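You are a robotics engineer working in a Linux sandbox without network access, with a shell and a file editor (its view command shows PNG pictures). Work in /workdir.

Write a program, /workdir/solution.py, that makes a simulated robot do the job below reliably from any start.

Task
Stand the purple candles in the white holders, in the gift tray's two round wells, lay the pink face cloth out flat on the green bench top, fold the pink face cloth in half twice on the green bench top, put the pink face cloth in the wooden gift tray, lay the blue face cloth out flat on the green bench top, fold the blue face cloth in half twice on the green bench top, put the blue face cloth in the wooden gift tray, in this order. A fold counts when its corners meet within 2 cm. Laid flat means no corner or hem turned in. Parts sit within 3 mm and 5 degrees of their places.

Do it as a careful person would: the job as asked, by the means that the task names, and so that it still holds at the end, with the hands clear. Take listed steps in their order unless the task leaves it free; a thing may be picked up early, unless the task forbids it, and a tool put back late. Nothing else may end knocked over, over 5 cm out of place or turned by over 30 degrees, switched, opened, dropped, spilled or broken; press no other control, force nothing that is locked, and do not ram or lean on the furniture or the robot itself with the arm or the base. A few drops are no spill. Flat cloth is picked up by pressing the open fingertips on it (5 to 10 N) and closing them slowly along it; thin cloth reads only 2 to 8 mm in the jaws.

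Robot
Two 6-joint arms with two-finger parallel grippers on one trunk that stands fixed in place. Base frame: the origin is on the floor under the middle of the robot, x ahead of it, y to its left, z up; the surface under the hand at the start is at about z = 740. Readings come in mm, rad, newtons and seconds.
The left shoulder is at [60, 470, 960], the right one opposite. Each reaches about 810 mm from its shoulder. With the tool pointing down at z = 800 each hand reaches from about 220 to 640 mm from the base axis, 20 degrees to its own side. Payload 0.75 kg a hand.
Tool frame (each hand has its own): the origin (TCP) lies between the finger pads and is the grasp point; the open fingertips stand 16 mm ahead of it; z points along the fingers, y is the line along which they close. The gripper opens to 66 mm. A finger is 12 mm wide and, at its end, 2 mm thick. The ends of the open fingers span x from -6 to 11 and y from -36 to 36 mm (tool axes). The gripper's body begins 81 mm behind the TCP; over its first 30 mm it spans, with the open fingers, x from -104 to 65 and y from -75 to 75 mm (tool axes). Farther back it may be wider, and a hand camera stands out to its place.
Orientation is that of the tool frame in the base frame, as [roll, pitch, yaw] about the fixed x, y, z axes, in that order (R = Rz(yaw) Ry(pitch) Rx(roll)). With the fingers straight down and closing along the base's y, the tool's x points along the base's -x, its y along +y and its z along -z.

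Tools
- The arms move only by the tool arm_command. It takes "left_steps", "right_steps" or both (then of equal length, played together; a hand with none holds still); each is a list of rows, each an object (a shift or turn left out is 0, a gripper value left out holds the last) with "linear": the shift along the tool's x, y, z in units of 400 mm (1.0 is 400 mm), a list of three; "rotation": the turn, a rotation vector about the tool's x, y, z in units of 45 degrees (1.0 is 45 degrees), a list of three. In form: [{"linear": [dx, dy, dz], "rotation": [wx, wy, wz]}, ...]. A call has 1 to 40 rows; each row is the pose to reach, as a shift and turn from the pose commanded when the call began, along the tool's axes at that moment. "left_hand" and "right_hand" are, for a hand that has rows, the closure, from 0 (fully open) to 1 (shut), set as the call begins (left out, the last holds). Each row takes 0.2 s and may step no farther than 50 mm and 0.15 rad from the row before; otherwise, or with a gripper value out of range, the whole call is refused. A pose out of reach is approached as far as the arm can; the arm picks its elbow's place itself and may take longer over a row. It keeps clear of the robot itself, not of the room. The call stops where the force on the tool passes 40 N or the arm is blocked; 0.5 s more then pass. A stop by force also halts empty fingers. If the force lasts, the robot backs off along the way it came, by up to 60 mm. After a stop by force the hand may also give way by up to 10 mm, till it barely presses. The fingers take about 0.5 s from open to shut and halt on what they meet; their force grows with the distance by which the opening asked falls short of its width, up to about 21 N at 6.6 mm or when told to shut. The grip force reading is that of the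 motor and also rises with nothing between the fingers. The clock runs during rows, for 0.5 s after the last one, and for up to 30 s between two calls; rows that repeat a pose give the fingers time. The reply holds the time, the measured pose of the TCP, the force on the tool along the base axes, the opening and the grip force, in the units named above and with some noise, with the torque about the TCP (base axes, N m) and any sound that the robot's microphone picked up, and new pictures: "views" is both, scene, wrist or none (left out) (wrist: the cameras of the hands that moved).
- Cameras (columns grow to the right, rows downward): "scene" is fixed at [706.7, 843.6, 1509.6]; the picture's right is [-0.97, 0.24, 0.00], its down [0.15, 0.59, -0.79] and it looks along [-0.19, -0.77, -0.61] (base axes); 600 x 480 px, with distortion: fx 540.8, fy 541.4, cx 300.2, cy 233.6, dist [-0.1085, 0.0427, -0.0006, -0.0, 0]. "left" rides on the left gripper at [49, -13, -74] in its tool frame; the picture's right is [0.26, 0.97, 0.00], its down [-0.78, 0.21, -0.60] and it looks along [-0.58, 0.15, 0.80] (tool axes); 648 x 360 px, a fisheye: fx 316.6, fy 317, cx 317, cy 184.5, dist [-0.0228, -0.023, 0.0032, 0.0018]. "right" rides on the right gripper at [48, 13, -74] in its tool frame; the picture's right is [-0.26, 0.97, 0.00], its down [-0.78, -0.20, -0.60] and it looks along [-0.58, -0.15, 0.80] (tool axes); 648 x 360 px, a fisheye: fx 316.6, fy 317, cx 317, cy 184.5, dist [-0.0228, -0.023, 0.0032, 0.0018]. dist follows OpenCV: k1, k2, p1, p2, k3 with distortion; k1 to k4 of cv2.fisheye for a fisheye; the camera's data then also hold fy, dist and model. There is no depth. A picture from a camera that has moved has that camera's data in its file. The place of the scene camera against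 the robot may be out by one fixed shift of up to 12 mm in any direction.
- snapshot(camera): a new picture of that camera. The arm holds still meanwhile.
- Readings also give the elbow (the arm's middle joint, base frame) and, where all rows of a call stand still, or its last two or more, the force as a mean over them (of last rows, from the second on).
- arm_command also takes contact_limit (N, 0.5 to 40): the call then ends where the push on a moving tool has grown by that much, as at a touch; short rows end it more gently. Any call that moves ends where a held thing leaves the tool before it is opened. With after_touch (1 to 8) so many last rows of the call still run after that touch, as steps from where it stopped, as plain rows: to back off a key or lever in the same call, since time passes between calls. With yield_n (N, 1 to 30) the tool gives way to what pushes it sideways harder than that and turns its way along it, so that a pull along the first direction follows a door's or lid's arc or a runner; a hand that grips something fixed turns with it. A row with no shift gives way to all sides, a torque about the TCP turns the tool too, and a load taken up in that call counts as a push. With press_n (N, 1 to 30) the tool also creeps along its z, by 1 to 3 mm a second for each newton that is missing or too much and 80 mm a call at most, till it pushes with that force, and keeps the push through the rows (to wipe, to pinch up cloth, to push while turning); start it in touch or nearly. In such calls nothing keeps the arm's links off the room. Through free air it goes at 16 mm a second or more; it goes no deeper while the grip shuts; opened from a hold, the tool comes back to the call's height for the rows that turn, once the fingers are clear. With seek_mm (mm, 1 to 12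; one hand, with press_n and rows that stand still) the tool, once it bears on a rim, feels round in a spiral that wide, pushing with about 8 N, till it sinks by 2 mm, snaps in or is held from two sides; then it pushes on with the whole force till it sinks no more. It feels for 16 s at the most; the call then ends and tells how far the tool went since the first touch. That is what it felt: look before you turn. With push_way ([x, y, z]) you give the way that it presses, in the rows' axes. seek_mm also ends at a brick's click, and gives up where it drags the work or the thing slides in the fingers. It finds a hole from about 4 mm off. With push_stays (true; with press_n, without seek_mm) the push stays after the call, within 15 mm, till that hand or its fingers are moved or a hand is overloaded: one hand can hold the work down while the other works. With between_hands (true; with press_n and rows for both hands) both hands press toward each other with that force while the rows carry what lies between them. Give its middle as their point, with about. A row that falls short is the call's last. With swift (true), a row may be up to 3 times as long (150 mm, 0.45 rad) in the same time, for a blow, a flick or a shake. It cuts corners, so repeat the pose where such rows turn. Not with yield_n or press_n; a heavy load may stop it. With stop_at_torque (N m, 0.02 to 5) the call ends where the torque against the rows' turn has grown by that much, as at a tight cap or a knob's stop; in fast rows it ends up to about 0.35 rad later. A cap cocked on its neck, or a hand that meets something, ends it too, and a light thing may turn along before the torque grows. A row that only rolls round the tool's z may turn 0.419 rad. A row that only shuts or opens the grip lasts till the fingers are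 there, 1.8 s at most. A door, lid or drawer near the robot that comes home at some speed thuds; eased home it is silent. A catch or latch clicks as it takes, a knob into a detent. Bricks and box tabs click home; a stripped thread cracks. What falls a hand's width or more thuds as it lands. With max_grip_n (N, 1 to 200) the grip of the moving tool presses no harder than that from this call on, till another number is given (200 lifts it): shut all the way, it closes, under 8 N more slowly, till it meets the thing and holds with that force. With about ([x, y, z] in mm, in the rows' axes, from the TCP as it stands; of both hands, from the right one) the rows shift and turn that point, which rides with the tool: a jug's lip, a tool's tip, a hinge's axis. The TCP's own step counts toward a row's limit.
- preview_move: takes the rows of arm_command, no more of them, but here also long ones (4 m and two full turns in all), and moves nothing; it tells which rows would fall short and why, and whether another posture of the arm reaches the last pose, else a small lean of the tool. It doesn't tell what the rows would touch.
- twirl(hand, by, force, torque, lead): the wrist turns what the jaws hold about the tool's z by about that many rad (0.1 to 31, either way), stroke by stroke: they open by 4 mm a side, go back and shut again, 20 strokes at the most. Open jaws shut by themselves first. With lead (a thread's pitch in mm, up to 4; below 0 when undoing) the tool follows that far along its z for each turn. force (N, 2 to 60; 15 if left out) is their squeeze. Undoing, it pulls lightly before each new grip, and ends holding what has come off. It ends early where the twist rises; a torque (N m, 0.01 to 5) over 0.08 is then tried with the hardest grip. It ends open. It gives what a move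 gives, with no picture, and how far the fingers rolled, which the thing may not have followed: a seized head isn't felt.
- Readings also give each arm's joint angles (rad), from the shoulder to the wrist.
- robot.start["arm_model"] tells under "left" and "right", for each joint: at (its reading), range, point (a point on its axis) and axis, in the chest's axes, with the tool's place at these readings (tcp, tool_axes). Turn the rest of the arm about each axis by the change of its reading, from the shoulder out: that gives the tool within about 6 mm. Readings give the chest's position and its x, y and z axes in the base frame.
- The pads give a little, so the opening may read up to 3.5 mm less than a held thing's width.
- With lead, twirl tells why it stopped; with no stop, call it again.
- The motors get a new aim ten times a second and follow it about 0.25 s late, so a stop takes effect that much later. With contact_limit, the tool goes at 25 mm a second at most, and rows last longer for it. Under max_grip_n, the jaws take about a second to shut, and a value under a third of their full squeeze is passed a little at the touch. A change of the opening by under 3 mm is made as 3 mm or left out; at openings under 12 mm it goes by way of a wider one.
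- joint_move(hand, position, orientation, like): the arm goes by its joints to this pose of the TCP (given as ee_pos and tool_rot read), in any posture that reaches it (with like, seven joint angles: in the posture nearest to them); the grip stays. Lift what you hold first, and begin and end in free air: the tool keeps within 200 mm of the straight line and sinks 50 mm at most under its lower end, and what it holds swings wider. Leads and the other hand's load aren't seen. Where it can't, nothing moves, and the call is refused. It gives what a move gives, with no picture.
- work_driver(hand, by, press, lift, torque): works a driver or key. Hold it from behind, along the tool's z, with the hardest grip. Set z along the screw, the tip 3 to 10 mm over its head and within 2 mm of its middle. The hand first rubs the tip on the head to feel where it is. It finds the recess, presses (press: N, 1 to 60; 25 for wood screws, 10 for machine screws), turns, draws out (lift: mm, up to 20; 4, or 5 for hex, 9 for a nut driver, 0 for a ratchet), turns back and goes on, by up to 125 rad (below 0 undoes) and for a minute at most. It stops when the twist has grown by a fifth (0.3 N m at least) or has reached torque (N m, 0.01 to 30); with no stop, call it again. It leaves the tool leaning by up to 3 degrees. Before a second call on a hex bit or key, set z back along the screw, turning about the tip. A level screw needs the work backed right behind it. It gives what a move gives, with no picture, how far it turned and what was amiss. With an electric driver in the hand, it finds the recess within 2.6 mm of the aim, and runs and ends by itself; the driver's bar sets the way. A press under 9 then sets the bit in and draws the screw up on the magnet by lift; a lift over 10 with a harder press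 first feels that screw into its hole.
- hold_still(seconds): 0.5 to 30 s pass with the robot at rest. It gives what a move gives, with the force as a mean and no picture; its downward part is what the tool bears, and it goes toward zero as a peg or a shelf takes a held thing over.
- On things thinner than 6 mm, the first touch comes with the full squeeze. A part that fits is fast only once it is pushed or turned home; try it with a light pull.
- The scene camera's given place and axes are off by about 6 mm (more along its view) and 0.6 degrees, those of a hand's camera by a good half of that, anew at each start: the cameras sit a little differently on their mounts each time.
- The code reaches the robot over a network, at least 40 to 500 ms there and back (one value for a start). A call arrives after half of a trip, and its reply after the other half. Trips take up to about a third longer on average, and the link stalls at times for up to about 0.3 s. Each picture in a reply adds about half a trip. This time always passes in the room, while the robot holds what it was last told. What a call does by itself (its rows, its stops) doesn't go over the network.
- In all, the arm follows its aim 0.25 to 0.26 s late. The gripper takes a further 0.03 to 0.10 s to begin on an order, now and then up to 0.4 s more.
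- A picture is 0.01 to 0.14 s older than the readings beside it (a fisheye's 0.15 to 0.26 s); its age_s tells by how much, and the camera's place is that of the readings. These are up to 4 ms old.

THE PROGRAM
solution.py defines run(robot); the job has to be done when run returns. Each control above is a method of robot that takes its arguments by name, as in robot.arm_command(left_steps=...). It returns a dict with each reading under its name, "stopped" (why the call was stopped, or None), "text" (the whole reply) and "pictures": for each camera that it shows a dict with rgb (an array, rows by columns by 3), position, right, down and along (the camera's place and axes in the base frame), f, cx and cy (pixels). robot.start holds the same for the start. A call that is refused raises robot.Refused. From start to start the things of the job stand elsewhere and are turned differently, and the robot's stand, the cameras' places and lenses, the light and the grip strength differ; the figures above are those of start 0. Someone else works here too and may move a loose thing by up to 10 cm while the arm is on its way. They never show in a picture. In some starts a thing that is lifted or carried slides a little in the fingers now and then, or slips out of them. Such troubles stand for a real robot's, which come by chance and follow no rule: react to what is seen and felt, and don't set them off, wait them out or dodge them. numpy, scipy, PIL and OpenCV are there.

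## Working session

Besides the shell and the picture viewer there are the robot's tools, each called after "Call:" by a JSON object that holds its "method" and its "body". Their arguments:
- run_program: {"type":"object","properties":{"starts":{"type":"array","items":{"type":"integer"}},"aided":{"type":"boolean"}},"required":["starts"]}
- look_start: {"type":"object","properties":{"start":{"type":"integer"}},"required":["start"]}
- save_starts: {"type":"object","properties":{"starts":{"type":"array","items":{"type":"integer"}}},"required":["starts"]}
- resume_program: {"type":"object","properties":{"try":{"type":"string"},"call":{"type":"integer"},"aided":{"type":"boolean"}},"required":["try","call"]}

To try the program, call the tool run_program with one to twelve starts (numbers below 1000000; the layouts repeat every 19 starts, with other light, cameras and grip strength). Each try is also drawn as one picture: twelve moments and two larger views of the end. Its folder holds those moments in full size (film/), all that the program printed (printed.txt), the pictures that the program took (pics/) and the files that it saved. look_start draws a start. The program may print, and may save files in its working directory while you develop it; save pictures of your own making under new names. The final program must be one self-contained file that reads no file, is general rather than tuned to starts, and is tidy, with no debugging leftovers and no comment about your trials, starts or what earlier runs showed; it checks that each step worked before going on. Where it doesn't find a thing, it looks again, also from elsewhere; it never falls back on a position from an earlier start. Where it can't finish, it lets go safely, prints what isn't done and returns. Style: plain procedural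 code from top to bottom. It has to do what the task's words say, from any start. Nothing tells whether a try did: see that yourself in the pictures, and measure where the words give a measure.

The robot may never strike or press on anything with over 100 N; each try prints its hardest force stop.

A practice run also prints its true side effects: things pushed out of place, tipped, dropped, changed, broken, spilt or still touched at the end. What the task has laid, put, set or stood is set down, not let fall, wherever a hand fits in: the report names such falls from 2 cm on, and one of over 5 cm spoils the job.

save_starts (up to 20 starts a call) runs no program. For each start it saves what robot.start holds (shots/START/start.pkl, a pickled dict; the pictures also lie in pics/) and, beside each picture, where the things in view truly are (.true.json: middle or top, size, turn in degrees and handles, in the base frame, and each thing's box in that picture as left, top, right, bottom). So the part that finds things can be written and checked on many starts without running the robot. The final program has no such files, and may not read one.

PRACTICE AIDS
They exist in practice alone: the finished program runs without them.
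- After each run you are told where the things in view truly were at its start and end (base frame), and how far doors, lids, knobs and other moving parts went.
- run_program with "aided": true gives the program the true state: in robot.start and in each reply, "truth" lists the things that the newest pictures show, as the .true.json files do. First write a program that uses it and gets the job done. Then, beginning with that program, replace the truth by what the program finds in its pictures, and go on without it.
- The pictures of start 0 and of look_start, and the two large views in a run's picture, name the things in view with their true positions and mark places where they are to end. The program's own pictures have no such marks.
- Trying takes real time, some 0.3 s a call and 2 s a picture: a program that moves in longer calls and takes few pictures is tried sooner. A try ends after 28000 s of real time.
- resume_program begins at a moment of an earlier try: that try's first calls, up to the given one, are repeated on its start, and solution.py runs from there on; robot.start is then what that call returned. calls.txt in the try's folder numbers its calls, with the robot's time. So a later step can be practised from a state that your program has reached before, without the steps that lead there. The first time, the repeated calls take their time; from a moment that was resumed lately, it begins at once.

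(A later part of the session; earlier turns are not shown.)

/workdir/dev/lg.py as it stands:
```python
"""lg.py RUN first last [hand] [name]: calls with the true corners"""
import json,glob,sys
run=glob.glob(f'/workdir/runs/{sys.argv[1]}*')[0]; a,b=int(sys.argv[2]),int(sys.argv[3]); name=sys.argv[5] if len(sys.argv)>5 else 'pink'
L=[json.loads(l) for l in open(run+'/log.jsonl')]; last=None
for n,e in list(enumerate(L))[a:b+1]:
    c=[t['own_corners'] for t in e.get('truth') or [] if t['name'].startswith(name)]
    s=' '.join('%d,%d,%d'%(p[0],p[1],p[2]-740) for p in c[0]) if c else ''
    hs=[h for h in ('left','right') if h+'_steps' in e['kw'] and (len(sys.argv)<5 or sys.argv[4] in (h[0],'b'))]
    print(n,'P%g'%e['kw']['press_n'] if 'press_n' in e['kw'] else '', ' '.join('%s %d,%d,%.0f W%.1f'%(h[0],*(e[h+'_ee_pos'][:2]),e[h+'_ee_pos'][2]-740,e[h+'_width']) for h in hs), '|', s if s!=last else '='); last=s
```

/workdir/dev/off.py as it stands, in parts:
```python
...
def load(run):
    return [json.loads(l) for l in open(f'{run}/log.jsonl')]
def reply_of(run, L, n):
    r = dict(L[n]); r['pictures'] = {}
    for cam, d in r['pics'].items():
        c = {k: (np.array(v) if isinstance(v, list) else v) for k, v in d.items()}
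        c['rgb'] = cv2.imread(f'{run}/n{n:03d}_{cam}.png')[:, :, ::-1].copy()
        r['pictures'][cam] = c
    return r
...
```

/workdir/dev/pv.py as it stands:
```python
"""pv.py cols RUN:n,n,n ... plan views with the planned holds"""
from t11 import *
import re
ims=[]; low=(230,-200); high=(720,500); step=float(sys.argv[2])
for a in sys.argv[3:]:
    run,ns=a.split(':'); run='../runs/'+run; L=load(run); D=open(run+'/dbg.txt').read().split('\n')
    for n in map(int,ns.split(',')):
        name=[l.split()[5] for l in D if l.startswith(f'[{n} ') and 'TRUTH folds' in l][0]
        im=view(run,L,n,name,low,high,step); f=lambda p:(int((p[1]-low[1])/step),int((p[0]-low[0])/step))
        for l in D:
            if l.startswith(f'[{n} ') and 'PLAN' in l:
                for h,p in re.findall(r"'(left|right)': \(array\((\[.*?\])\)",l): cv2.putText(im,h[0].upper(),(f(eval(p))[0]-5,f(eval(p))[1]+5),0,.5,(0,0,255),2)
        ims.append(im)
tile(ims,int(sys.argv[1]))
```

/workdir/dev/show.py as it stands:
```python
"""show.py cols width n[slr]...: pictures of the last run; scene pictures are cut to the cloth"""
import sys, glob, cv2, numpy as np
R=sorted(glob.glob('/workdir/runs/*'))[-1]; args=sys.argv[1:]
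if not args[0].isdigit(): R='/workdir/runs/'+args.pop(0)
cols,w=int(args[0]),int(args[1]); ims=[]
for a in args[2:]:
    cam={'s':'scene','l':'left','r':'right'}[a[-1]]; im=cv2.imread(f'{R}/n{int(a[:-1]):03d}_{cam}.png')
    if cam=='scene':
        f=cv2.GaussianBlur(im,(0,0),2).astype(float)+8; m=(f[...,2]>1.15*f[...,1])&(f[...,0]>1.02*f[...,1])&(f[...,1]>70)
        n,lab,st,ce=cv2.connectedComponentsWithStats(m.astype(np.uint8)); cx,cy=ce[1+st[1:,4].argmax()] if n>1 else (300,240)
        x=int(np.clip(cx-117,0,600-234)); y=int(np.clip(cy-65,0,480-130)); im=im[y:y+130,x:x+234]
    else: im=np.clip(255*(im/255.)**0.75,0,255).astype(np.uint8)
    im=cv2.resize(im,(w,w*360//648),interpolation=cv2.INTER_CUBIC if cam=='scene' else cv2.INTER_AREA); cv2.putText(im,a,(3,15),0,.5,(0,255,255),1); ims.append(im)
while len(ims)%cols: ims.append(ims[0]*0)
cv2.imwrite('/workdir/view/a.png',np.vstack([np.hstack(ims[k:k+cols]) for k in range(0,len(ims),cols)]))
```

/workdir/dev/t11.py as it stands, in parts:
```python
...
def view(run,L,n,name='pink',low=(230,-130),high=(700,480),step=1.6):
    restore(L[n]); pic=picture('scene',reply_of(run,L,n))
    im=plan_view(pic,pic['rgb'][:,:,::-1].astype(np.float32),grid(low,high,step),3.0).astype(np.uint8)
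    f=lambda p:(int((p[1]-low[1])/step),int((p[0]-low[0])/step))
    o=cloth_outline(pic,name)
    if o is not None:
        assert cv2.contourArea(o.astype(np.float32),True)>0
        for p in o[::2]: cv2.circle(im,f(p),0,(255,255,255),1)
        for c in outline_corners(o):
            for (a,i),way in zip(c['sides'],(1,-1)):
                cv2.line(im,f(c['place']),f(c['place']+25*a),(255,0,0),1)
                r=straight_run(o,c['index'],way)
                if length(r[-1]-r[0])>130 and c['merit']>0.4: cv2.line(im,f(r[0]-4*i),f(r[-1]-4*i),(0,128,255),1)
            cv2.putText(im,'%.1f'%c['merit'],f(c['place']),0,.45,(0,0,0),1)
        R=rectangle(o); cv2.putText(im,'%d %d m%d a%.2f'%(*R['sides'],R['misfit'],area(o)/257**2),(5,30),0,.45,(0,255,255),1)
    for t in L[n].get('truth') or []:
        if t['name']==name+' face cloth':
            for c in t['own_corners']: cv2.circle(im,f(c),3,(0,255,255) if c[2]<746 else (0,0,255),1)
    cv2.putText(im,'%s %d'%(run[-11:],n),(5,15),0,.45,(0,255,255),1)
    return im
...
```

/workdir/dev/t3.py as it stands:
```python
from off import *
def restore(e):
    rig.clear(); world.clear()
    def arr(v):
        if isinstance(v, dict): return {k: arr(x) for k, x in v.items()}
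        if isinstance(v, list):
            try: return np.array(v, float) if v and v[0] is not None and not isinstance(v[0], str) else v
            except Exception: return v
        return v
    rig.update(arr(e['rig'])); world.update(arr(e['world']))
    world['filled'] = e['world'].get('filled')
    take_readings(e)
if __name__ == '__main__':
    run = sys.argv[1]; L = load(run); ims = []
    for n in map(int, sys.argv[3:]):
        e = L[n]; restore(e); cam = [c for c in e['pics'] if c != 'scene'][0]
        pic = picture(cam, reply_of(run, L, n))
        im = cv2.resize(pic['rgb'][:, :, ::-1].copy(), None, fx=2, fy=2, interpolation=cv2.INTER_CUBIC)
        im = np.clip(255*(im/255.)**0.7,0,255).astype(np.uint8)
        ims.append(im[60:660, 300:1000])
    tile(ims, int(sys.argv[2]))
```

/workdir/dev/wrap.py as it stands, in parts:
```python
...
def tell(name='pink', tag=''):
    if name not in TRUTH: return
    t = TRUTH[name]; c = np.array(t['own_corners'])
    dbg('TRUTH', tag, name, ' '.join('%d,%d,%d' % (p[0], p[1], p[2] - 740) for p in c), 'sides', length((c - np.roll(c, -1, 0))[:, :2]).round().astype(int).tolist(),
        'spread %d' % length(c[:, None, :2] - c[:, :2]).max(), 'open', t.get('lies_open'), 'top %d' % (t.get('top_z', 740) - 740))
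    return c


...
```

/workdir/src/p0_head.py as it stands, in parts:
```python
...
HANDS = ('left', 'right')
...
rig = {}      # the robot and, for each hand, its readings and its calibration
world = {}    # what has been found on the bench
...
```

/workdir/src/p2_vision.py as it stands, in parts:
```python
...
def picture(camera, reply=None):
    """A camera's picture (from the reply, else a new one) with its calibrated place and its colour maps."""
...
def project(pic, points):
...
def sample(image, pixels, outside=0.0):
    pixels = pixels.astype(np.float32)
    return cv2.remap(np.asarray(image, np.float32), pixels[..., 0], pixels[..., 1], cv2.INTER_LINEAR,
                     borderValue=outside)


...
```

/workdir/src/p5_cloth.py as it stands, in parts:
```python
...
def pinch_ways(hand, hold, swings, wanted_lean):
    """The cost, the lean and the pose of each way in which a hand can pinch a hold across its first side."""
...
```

View /workdir/view/a.png

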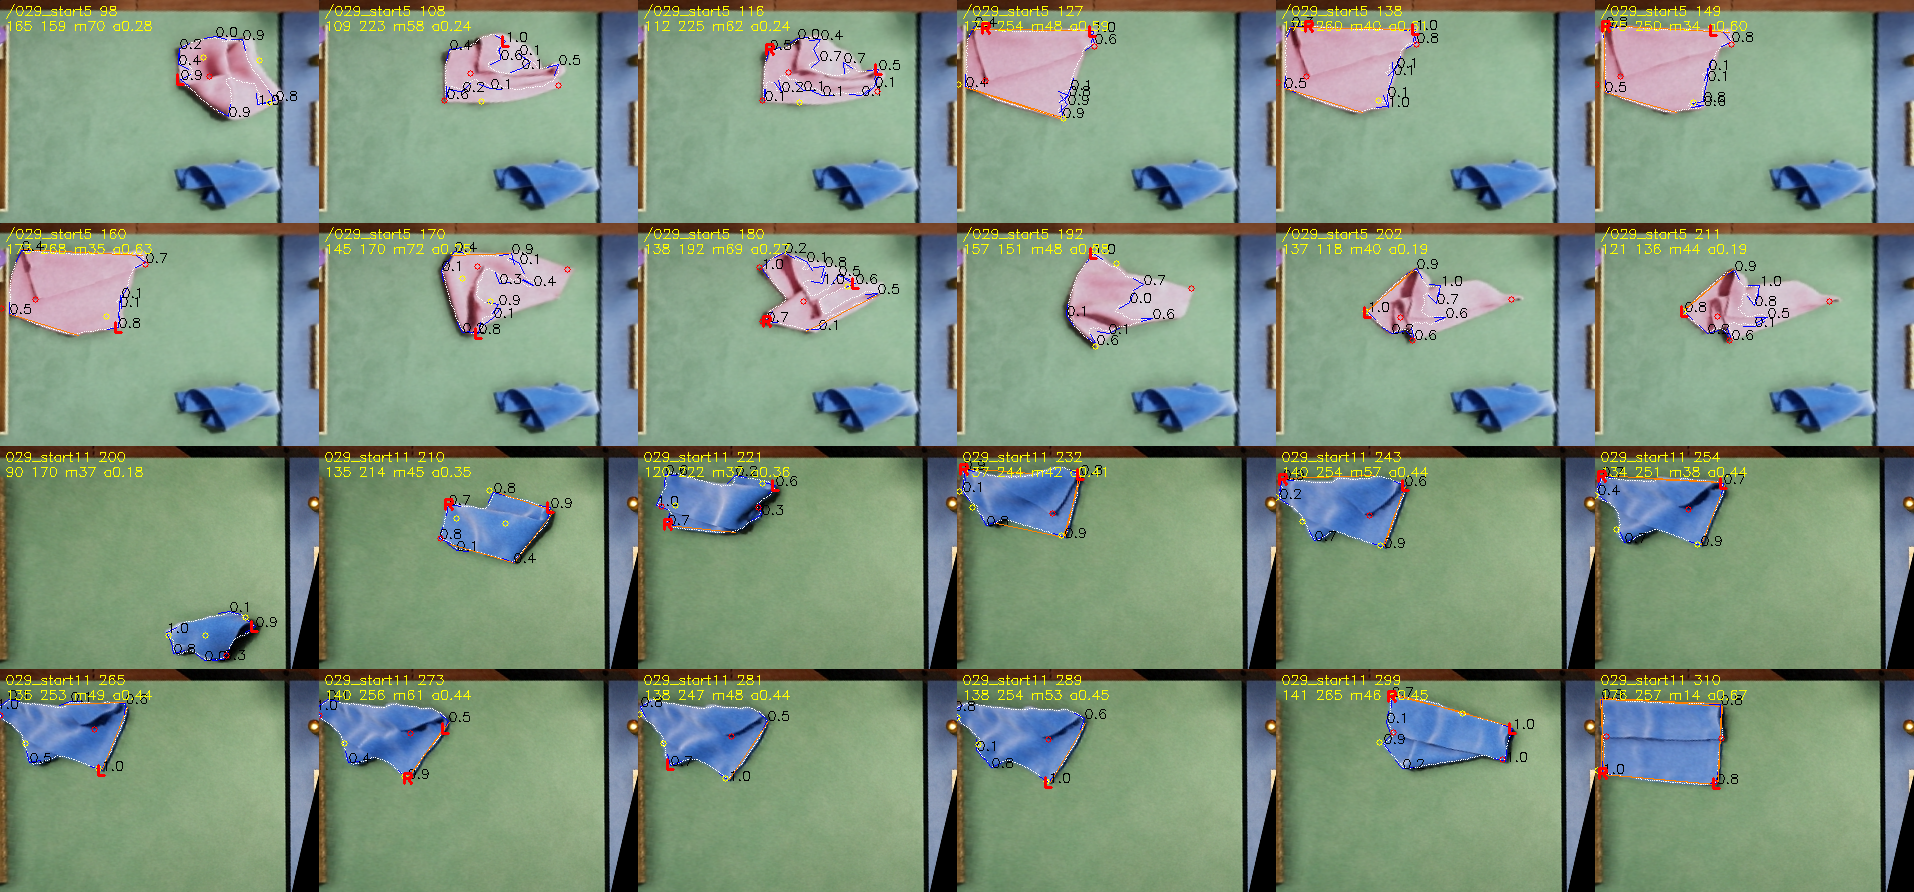

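```bash
cd /workdir; ls runs/029_start7 | grep -E '^n1[2-6]' | tr '\n' ' '; python3 dev/show.py 029_start7 3 600 126l 126r 131l 131r 145l 146l 160r 161r 135s
```

```text
n124_scene.png n125_left.png n125_right.png n126_left.png n126_right.png n131_left.png n131_right.png n135_scene.png n136_left.png n137_left.png n138_left.png n145_left.png n145_scene.png n146_left.png n150_scene.png n151_right.png n152_right.png n153_right.png n160_right.png n160_scene.png n161_right.png n164_scene.png n165_scene.png n166_left.png n167_left.png 
```

View /workdir/view/a.png

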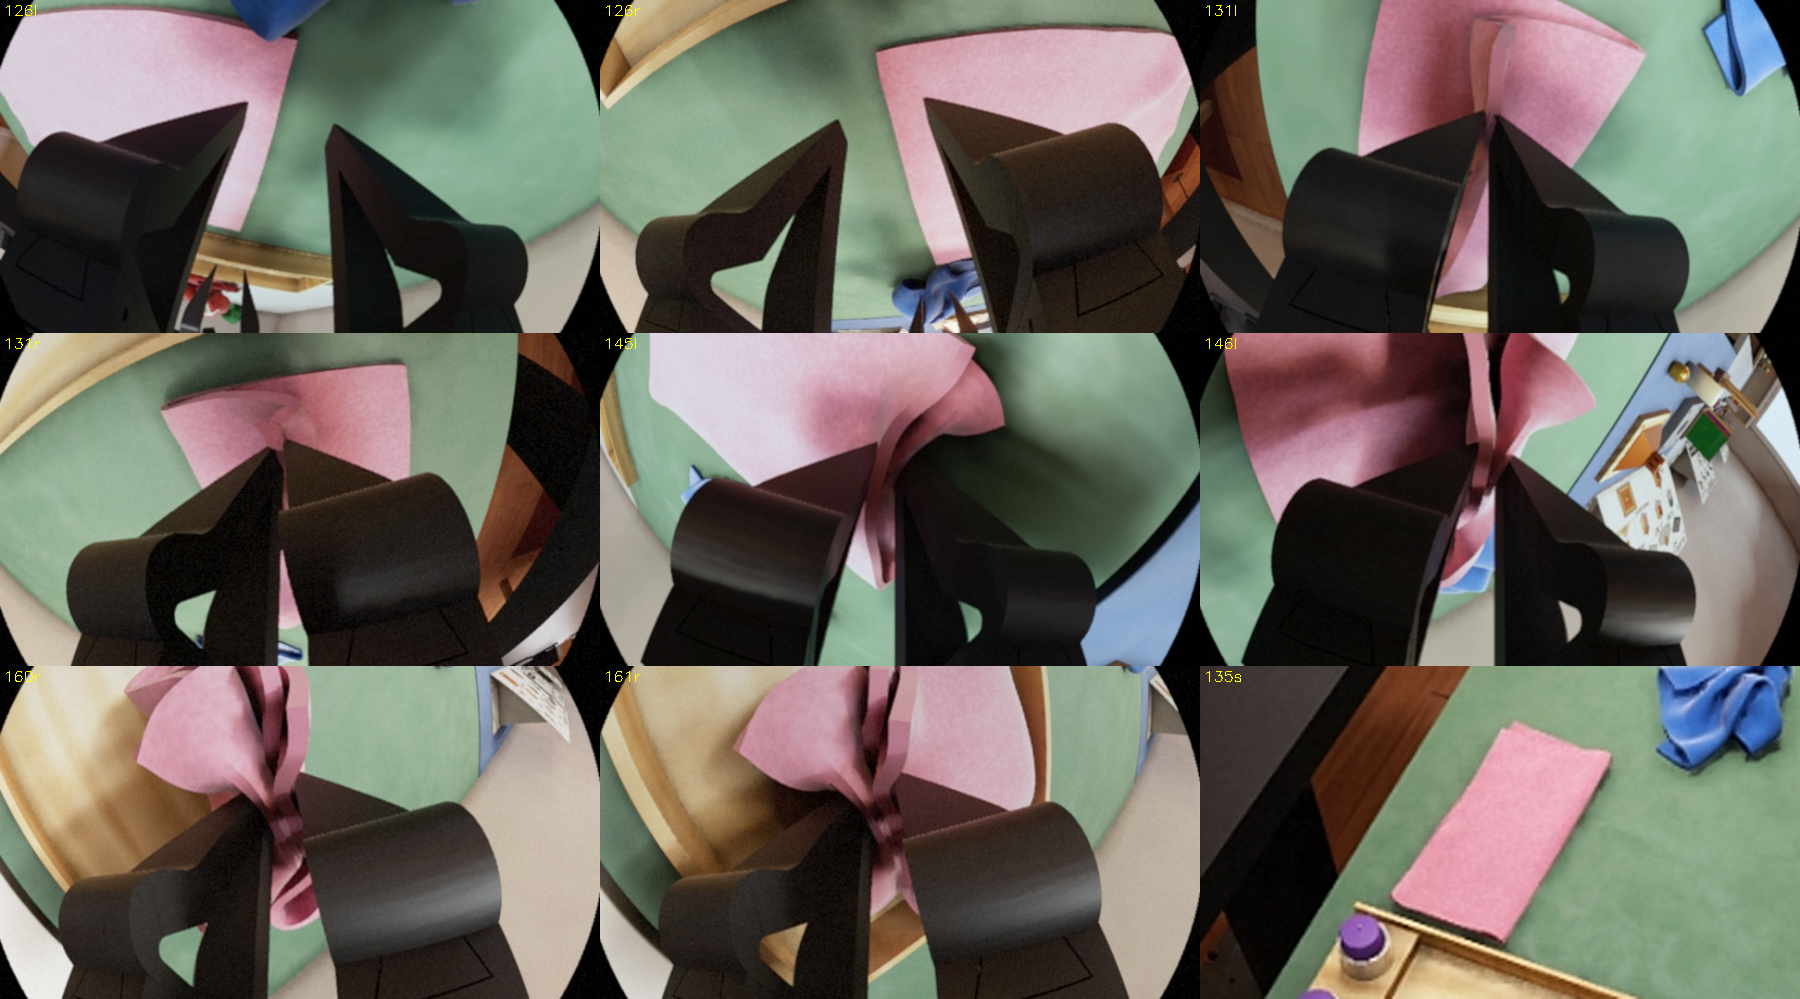

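```bash
cd /workdir/dev; cat t11.py | head -40; cat > t15.py <<'E'
from t3 import *
import re
# colour statistics inside flat cloths (truth polygon), wrist and scene
rows=[]
for run in sorted(glob.glob('../runs/02[4-9]_*')):
    try: L=load(run)
    except Exception: continue
    for n,e in enumerate(L):
        if not e.get('pics') or not e.get('truth') or 'rig' not in e or 'bench' not in e['world']: continue
        for t in e['truth']:
            if 'face cloth' in t['name'] and t['lies_open']>0.93 and t['top_z']<765:
                for cam in e['pics']:
                    restore(e); pic=picture(cam,reply_of(run,L,n)); c=np.array(t['own_corners']); m=c.mean(0); c=m+(c-m)*0.8
                    u,v=np.meshgrid(np.linspace(0,1,30),np.linspace(0,1,30)); P=(c[0]*((1-u)*(1-v))[...,None]+c[1]*(u*(1-v))[...,None]+c[2]*(u*v)[...,None]+c[3]*((1-u)*v)[...,None])
                    lg=sample(pic['log'],project(pic,P)).reshape(-1,3); lg=lg[lg.max(1)>np.log(90)]
                    if len(lg)<100: continue
                    r,b=lg[:,0]-lg[:,1],lg[:,2]-lg[:,1]
                    rows.append((run.split('/')[-1],t['name'][:4],cam,r,b,np.exp(lg.max(1))))
import collections
G=collections.defaultdict(list)
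for run,name,cam,r,b,v in rows: G[run,name,cam].append(np.c_[r,b,v])
im=np.zeros((600,900,3),np.uint8)
for k,v in G.items():
    v=np.vstack(v); 
    for r,b,_ in v[::3]: cv2.circle(im,(int(450+r*400),int(400-b*400)),0,{'scene':(0,255,0),'left':(0,0,255),'right':(255,128,0)}[k[2]])
    if k[1]=='pink':
        ok=v[:,0]>-0.02; v=v[ok]; pale=v[v[:,0]<np.percentile(v[:,0],10)]
        print(k,len(v),'palest r,b,v',pale.mean(0),'median',np.median(v,0))
cv2.line(im,(450,0),(450,600),(90,90,90)); cv2.line(im,(0,400),(900,400),(90,90,90)); cv2.imwrite('../view/a.png',im)
E
python3 t15.py
```

```text
from t3 import *
def view(run,L,n,name='pink',low=(230,-130),high=(700,480),step=1.6):
    restore(L[n]); pic=picture('scene',reply_of(run,L,n))
    im=plan_view(pic,pic['rgb'][:,:,::-1].astype(np.float32),grid(low,high,step),3.0).astype(np.uint8)
    f=lambda p:(int((p[1]-low[1])/step),int((p[0]-low[0])/step))
    o=cloth_outline(pic,name)
    if o is not None:
        assert cv2.contourArea(o.astype(np.float32),True)>0
        for p in o[::2]: cv2.circle(im,f(p),0,(255,255,255),1)
        for c in outline_corners(o):
            for (a,i),way in zip(c['sides'],(1,-1)):
                cv2.line(im,f(c['place']),f(c['place']+25*a),(255,0,0),1)
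                r=straight_run(o,c['index'],way)
                if length(r[-1]-r[0])>130 and c['merit']>0.4: cv2.line(im,f(r[0]-4*i),f(r[-1]-4*i),(0,128,255),1)
            cv2.putText(im,'%.1f'%c['merit'],f(c['place']),0,.45,(0,0,0),1)
        R=rectangle(o); cv2.putText(im,'%d %d m%d a%.2f'%(*R['sides'],R['misfit'],area(o)/257**2),(5,30),0,.45,(0,255,255),1)
    for t in L[n].get('truth') or []:
        if t['name']==name+' face cloth':
            for c in t['own_corners']: cv2.circle(im,f(c),3,(0,255,255) if c[2]<746 else (0,0,255),1)
    cv2.putText(im,'%s %d'%(run[-11:],n),(5,15),0,.45,(0,255,255),1)
    return im
if __name__=='__main__':
    ims=[]
    for run in ['011_start2','011_start3','011_start10','011_start13']:
        run='../runs/'+run; L=load(run)
        ns=[int(l[1:].split()[0]) for l in open(run+'/dbg.txt') if 'TRUTH laid' in l]
        for n in ns[:4]: ims.append(view(run,L,n))
    for run,n in (('016_start2',2),('016_start2',11),('017_start2',19),('023_start2',17)):
        run='../runs/'+run; ims.append(view(run,load(run),n))
    tile(ims,4)
('024_start2', 'pink', 'scene') 900 palest r,b,v [  0.3    0.13 236.89] median [  0.32   0.14 234.49]
('024_start2', 'pink', 'right') 889 palest r,b,v [  0.16   0.05 216.75] median [  0.21   0.08 212.06]
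('024_start2', 'pink', 'left') 625 palest r,b,v [  0.1    0.09 190.04] median [  0.14   0.11 190.91]
('025_start2', 'pink', 'scene') 900 palest r,b,v [  0.3    0.14 236.31] median [  0.33   0.14 234.11]
('025_start2', 'pink', 'right') 891 palest r,b,v [  0.15   0.05 200.41] median [  0.24   0.09 201.1 ]
('025_start2', 'pink', 'left') 849 palest r,b,v [  0.07   0.09 175.8 ] median [  0.14   0.12 176.8 ]
('027_start2', 'pink', 'scene') 900 palest r,b,v [  0.3    0.14 236.31] median [  0.33   0.14 234.11]
('027_start2', 'pink', 'right') 979 palest r,b,v [  0.12   0.04 207.28] median [  0.21   0.08 205.91]
('027_start2', 'pink', 'left') 841 palest r,b,v [  0.07   0.09 175.69] median [  0.14   0.11 176.5 ]
('028_start2', 'pink', 'scene') 900 palest r,b,v [  0.3    0.14 236.31] median [  0.33   0.14 234.11]
('028_start2', 'pink', 'right') 1019 palest r,b,v [  0.14   0.04 228.41] median [  0.2    0.07 226.43]
('028_start2', 'pink', 'left') 627 palest r,b,v [  0.1    0.09 177.47] median [  0.15   0.12 182.59]
('029_start0', 'pink', 'scene') 900 palest r,b,v [  0.23   0.07 230.03] median [  0.26   0.09 227.32]
('029_start0', 'pink', 'right') 702 palest r,b,v [  0.19   0.03 241.55] median [  0.25   0.05 242.59]
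('029_start0', 'pink', 'left') 905 palest r,b,v [  0.15   0.04 230.36] median [  0.21   0.06 250.62]
('029_start1', 'pink', 'scene') 900 palest r,b,v [  0.17   0.08 231.64] median [  0.19   0.09 229.53]
('029_start1', 'pink', 'right') 647 palest r,b,v [  0.14   0.03 260.36] median [  0.21   0.06 249.39]
('029_start1', 'pink', 'left') 624 palest r,b,v [  0.11   0.04 262.44] median [  0.17   0.06 244.69]
('029_start11', 'pink', 'scene') 900 palest r,b,v [  0.29   0.05 253.66] median [  0.32   0.05 251.36]
('029_start11', 'pink', 'right') 656 palest r,b,v [  0.15   0.03 258.02] median [  0.25   0.06 261.22]
('029_start11', 'pink', 'left') 1539 palest r,b,v [  0.19  -0.02 244.34] median [  0.22  -0.   246.82]
('029_start12', 'pink', 'scene') 1457 palest r,b,v [  0.2    0.09 253.59] median [  0.25   0.07 260.28]
('029_start12', 'pink', 'right') 1287 palest r,b,v [  0.16   0.03 229.86] median [  0.23   0.06 224.47]
('029_start12', 'pink', 'left') 1690 palest r,b,v [  0.11   0.04 240.79] median [  0.18   0.06 232.8 ]
('029_start4', 'pink', 'scene') 9710 palest r,b,v [  0.26   0.03 234.67] median [  0.31   0.04 232.37]
('029_start4', 'pink', 'right') 9070 palest r,b,v [  0.14   0.02 248.09] median [  0.23   0.05 237.32]
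('029_start4', 'pink', 'left') 6664 palest r,b,v [  0.12   0.05 260.41] median [  0.21   0.06 253.75]
('029_start6', 'pink', 'scene') 900 palest r,b,v [  0.27   0.08 228.86] median [  0.3    0.08 226.42]
('029_start6', 'pink', 'right') 763 palest r,b,v [  0.15   0.05 214.26] median [  0.2    0.07 228.41]
('029_start6', 'pink', 'left') 923 palest r,b,v [  0.05   0.07 236.21] median [  0.08   0.08 230.27]
('029_start7', 'pink', 'scene') 900 palest r,b,v [  0.28   0.09 248.3 ] median [  0.32   0.09 245.27]
('029_start7', 'pink', 'right') 613 palest r,b,v [  0.11   0.03 223.71] median [  0.17   0.05 223.11]
('029_start7', 'pink', 'left') 766 palest r,b,v [  0.06   0.07 215.31] median [  0.1    0.08 216.54]
('029_start8', 'pink', 'scene') 900 palest r,b,v [  0.22   0.05 233.23] median [  0.26   0.06 230.43]
('029_start8', 'pink', 'right') 1218 palest r,b,v [  0.16  -0.01 251.58] median [  0.22   0.01 253.27]
('029_start8', 'pink', 'left') 716 palest r,b,v [  0.15   0.01 228.65] median [  0.2    0.02 254.55]
('029_start9', 'pink', 'scene') 900 palest r,b,v [  0.32   0.08 246.95] median [  0.35   0.08 244.33]
('029_start9', 'pink', 'right') 1051 palest r,b,v [  0.15   0.01 252.42] median [  0.21   0.03 243.39]
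('029_start9', 'pink', 'left') 647 palest r,b,v [  0.12   0.07 229.16] median [  0.17   0.09 226.28]
```

View /workdir/view/a.png

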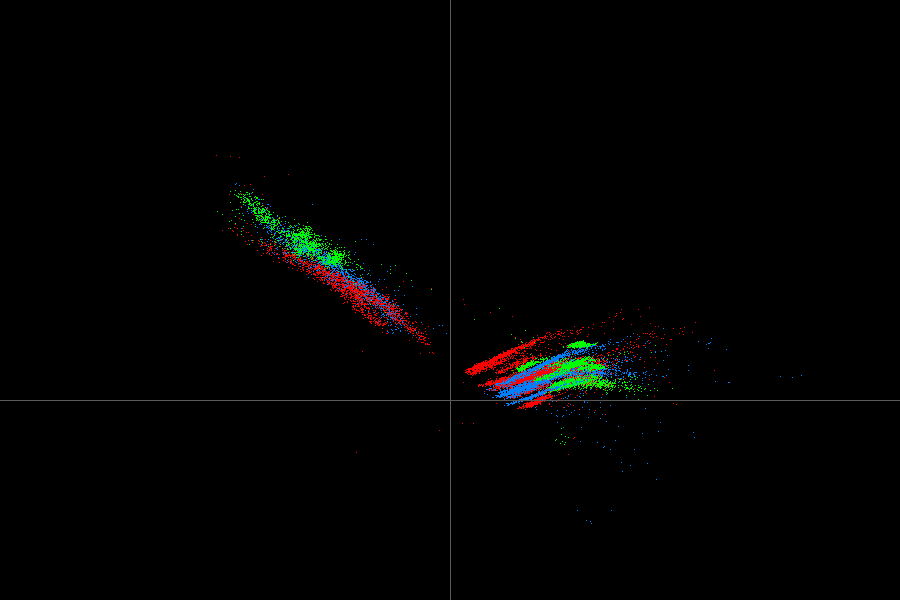

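```bash
cd /workdir; grep -E "SHAPE|PLAN|SHORT|NO POSES|NOT S" runs/029_start4/dbg.txt | cut -c1-200 | sed -n 4,40p; python3 - <<'E'
import pickle,json
for s in range(19):
    d=pickle.load(open(f'shots/{s}/start.pkl','rb')); T=json.load(open(f'shots/{s}/pics/000_scene.true.json'))['things']
    g=lambda n:[ (t.get('centre') or t.get('top'))[:2] for t in T if t['name']==n]
    print(s,[round(v) for v in d['pictures']['scene']['position']],'bench',g('green bench top'),'pink',g('pink face cloth'),'blue',g('blue face cloth'),'H',g('white votive holder'),'C',g('purple votive candle'))
E
cd dev; python3 pv.py 4 1.4 029_start4:235,246,266,277,288,301,309,311
```

```text
[213 362s] PLAN 0.48 {'left': (array([298.5,  92.1]), 0.0), 'right': (array([392.7, -11.3]), 17.0)}
[222 389s] SHORT right  row 1 (row 1: the arm can't take that pose from this posture; short by 0.0 mm and 0.052 rad)
[224 395s] SHAPE 0 [246.9 232.7] misfit 40 area 0.79 [428.8 143.6]
[224 395s] PLAN 0.89 {'left': (array([559.2,  44.4]), 17.0), 'right': (array([314.2,  27.9]), 17.0)}
[235 428s] SHAPE 0 [259.6 234.5] misfit 5 area 0.92 [414.6  61.5]
[235 428s] PLAN 1.50 {'left': (array([542.6, 183.2]), 17.0), 'right': (array([543.9, -58. ]), 17.0)}
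[244 450s] SHORT right  row 1 (row 1: the arm can't take that pose from this posture; short by 0.0 mm and 0.052 rad)
[246 455s] SHAPE 0 [260.  247.4] misfit 13 area 0.94 [414.5  63.2]
[246 455s] PLAN 1.50 {'left': (array([529.8, 198.9]), 17.0), 'right': (array([553.3, -57.6]), 17.0)}
[257 482s] SHAPE 0 [259.6 245.6] misfit 5 area 0.95 [424.   66.1]
[266 502s] SHAPE 0 [256.5 252.5] misfit 6 area 0.97 [447.4  70.7]
[266 502s] PLAN 1.50 {'left': (array([321.2, 201.7]), 17.0), 'right': (array([317.8, -55.6]), 17.0)}
[277 530s] SHAPE 0 [261.  254.7] misfit 10 area 0.98 [424.5  68.7]
[277 530s] PLAN 1.49 {'left': (array([541.2, 209.3]), 17.0), 'right': (array([559.5, -55.4]), 17.0)}
[288 558s] SHAPE 0 [260.7 254.6] misfit 9 area 0.99 [425.2  69. ]
[288 558s] PLAN 1.00 {'left': (array([561. , -54.7]), 17.0)}
[289 563s] NO POSES
[290 567s] SHAPE 0 [260.4 254.5] misfit 9 area 0.99 [425.2  68.8]
[290 567s] PLAN 1.50 {'left': (array([286.5, 187.3]), 17.0), 'right': (array([300.4, -57.6]), 17.0)}
[301 595s] SHAPE 0 [260.8 254.9] misfit 9 area 0.99 [423.8  69.3]
[301 595s] PLAN 1.50 {'left': (array([296.8, -57. ]), 17.0), 'right': (array([560.6, -54.2]), 17.0)}
[309 615s] SHORT left h row 2 (row 2: the arm would meet the other arm; short by 22.0 mm and 0.0 rad)
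[309 615s] SHAPE 0 [259.4 253.4] misfit 108 area 0.83 [429.5  62.9]
[309 615s] PLAN 1.00 {'left': (array([546.5, 201.8]), 17.0)}
[310 617s] SHORT left h row 1 (row 1: the arm would meet the other arm; short by 20.0 mm and 0.017 rad)
[310 617s] NOT SIGHTED
[311 618s] SHORT left h row 1 (row 1: the arm would meet the other arm; short by 32.0 mm and 0.017 rad)
[311 618s] SHAPE 0 [259.9 255.6] misfit 67 area 0.96 [429.5  64.8]
[311 618s] PLAN 0.71 {'left': (array([290.5, 184.3]), 17.0), 'right': (array([308.8, -51.3]), 0.0)}
[312 619s] SHORT left h row 1 (row 1: the arm would meet the other arm; short by 14.0 mm and 0.0 rad)
[312 619s] NOT SIGHTED
[313 620s] SHORT left h row 1 (row 1: the arm would meet the other arm; short by 13.0 mm and 0.017 rad)
[313 620s] SHAPE 0 [259.9 255.4] misfit 50 area 0.97 [429.6  64.4]
[313 620s] PLAN 0.37 {'left': (array([290. , 184.1]), 17.0), 'right': (array([308.4, -49.4]), 0.0)}
[314 621s] SHORT left h row 1 (row 1: the arm would meet the other arm; short by 10.0 mm and 0.017 rad)
[314 621s] NOT SIGHTED
[315 622s] SHORT left h row 1 (row 1: the arm would meet the other arm; short by 9.0 mm and 0.017 rad)
0 [707, 844, 1510] bench [[599.0, -5.0]] pink [[356.0, 273.0]] blue [[626.0, 234.0]] H [[331.0, 32.0], [456.0, -109.0]] C [[387.0, 139.0], [367.0, -56.0]]
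1 [793, 869, 1444] bench [[599.0, -5.0]] pink [[372.0, 292.0]] blue [[604.0, 311.0]] H [[304.0, 125.0], [469.0, -126.0]] C [[358.0, -108.0], [313.0, -25.0]]
2 [777, 738, 1712] bench [[599.0, 95.0]] pink [[415.0, 354.0]] blue [[601.0, 400.0]] H [[308.0, 42.0], [488.0, 143.0]] C [[405.0, 85.0], [314.0, 142.0]]
3 [514, 698, 1699] bench [[599.0, -5.0]] pink [[345.0, 267.0]] blue [[621.0, 227.0]] H [[339.0, 60.0], [489.0, 62.0]] C [[422.0, -150.0], [436.0, 134.0]]
4 [794, -773, 1400] bench [[599.0, 95.0]] pink [[383.0, 331.0]] blue [[620.0, 393.0]] H [[529.0, 68.0], [398.0, 24.0]] C [[318.0, 16.0], [416.0, 100.0]]
5 [711, -950, 1945] bench [[599.0, -5.0]] pink [[385.0, 288.0]] blue [[623.0, 292.0]] H [[306.0, 31.0], [413.0, -148.0]] C [[371.0, 124.0], [307.0, 127.0]]
6 [595, 799, 1541] bench [[599.0, -5.0]] pink [[402.0, 279.0]] blue [[629.0, 264.0]] H [[437.0, -86.0], [300.0, -119.0]] C [[475.0, 43.0], [409.0, -4.0]]
7 [697, -679, 1659] bench [[599.0, -5.0]] pink [[356.0, 275.0]] blue [[557.0, 210.0]] H [[493.0, -34.0], [429.0, -115.0]] C [[366.0, 35.0], [355.0, -38.0]]
8 [767, -645, 1592] bench [[599.0, 95.0]] pink [[376.0, 382.0]] blue [[640.0, 322.0]] H [[508.0, 120.0], [412.0, 111.0]] C [[339.0, -38.0], [297.0, 133.0]]
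9 [516, 1056, 1898] bench [[599.0, 95.0]] pink [[344.0, 350.0]] blue [[536.0, 380.0]] H [[455.0, 72.0], [320.0, -53.0]] C [[401.0, 185.0], [331.0, 159.0]]
10 [676, -611, 1688] bench [[599.0, 45.0]] pink [[397.0, 334.0]] blue [[597.0, 275.0]] H [[519.0, 174.0], [326.0, -73.0]] C [[508.0, 54.0], [313.0, 164.0]]
11 [689, 844, 1450] bench [[599.0, -5.0]] pink [[408.0, 233.0]] blue [[641.0, 277.0]] H [[467.0, -49.0], [308.0, -56.0]] C [[482.0, 82.0], [412.0, 71.0]]
12 [496, 854, 1471] bench [[599.0, -55.0]] pink [[387.0, 244.0]] blue [[614.0, 178.0]] H [[300.0, -34.0], [524.0, -158.0]] C [[393.0, -145.0], [424.0, -11.0]]
13 [698, -604, 1751] bench [[599.0, -5.0]] pink [[402.0, 294.0]] blue [[622.0, 258.0]] H [[372.0, -47.0], [300.0, -142.0]] C [[284.0, 117.0], [484.0, 147.0]]
14 [542, 844, 1509] bench [[599.0, -5.0]] pink [[337.0, 317.0]] blue [[642.0, 274.0]] H [[387.0, 13.0], [306.0, -143.0]] C [[273.0, 42.0], [502.0, -29.0]]
15 [587, -1146, 1707] bench [[599.0, -5.0]] pink [[421.0, 273.0]] blue [[600.0, 259.0]] H [[373.0, -147.0], [447.0, 46.0]] C [[509.0, 150.0], [398.0, -64.0]]
16 [709, -775, 1469] bench [[599.0, 95.0]] pink [[363.0, 393.0]] blue [[582.0, 365.0]] H [[338.0, 57.0], [384.0, -31.0]] C [[509.0, 112.0], [429.0, 201.0]]
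17 [509, -624, 1777] bench [[599.0, -5.0]] pink [[355.0, 257.0]] blue [[594.0, 289.0]] H [[315.0, 69.0], [423.0, -70.0]] C [[393.0, 123.0], [511.0, 41.0]]
18 [645, 639, 1752] bench [[599.0, -5.0]] pink [[397.0, 306.0]] blue [[627.0, 282.0]] H [[300.0, -83.0], [358.0, 5.0]] C [[295.0, 112.0], [550.0, -12.0]]
```

View /workdir/view/a.png

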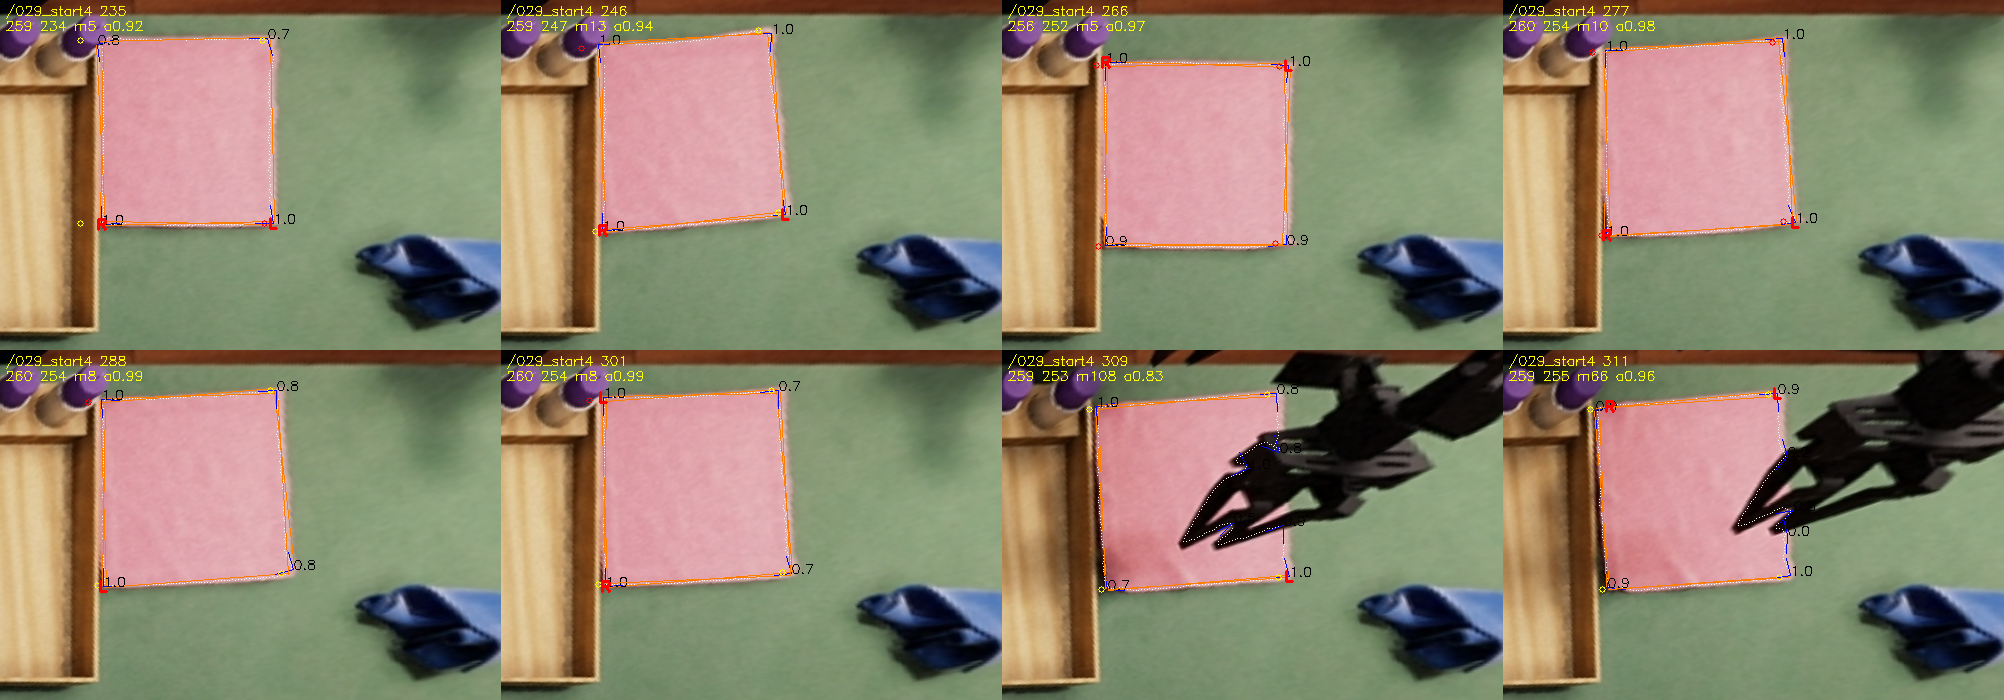

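```bash
cd /workdir/dev; cat > t16.py <<'E'
from t3 import *
run='../runs/029_start4'; L=load(run); restore(L[277]); 
for h in HANDS: rig[h]['shoulder']=np.array(rig[h]['shoulder'])
print(world['tray'],world['bench'],[ (rig[h]['shift'],np.degrees(rig[h]['tilt']),rig[h]['shoulder']) for h in HANDS])
for x in (520,535,550,565,580):
    row=[]
    for y in (-90,-75,-60,-45,-30,-15,0):
        hold={'place':np.array([x,y],float),'sides':[(np.array([0,1.]),np.array([-1.,0])),(np.array([-1.,0]),np.array([0,1.]))],'inset':17.}
        w=[(round(l,2),round(p[3]-np.pi/2,1)) for c,l,p in sorted(pinch_ways('right',hold,(0,.3,-.3,-.5),.24),key=lambda w:w[0])]
        row.append('%-12s'%(('%.2f,%.1f'%w[0]) if w else '-'))
    print(x,' '.join(row))
E
python3 t16.py; python3 lg.py 029_start4 300 316 b | cut -c1-220
```

```text
[ 492.84 -191.44   -0.  ] [[ 241.34 -325.33]
 [ 961.34  559.67]] [(array([ 1.19,  2.35, -3.02]), array([ 0.1 ,  1.58, -0.05]), array([ 60. , 469.9, 960. ])), (array([-4.01, -6.57, -2.27]), array([ 1.33, -0.34,  0.49]), array([  60. , -470.1,  960. ]))]
520 0.24,0.0     0.30,0.0     0.36,0.0     0.48,0.0     0.42,-0.3    0.48,-0.3    0.48,-0.5   
535 0.36,0.0     0.42,0.0     0.48,0.0     0.42,-0.3    0.48,-0.3    0.48,-0.5    -           
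550 0.42,0.0     0.36,-0.3    0.42,-0.3    0.48,-0.3    0.48,-0.5    -            -           
565 0.42,-0.3    0.48,-0.3    0.48,-0.5    -            -            -            -           
580 0.48,-0.3    0.48,-0.5    -            -            -            -            -           
300  l 302,161,78 W39.6 r 307,-52,78 W40.3 | 301,-76,7 558,-63,3 542,194,4 287,178,3
301  l 239,437,280 W39.6 r 260,-450,250 W40.3 | =
302  l 270,-52,105 W29.6 r 496,-36,137 W30.2 | =
303  l 298,-75,61 W29.6 r 521,-49,60 W30.2 | =
304  l 314,-75,26 W28.9 r 538,-47,21 W30.2 | 306,-78,7 563,-58,4 542,194,4 287,178,3
305 P6.5 l 315,-75,26 W28.7 r 540,-44,20 W30.0 | 310,-80,6 566,-55,4 542,196,4 287,176,3
306 P6.5 l 316,-77,19 W0.0 r 540,-42,20 W3.5 | 314,-85,1 562,-48,6 548,187,4 292,172,3
307  l 315,-78,20 W39.9 r 542,-44,21 W39.4 | 313,-66,1 563,-49,7 548,187,4 292,172,3
308  l 313,-76,60 W40.0 r 537,-51,61 W39.5 | 313,-78,5 565,-61,5 548,187,4 292,172,3
309  l 315,-79,101 W40.0 r 535,-53,113 W39.5 | =
310  l 315,-83,118 W30.0 | =
311  l 315,-82,121 W30.0 r 538,-52,155 W39.5 | =
312  l 315,-83,145 W30.0 r 537,-52,159 W29.5 | =
313  l 315,-83,146 W30.0 r 538,-52,160 W29.5 | =
314  l 315,-82,146 W30.0 r 538,-51,160 W29.5 | =
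315  l 315,-82,147 W30.0 r 538,-51,161 W29.5 | =
```

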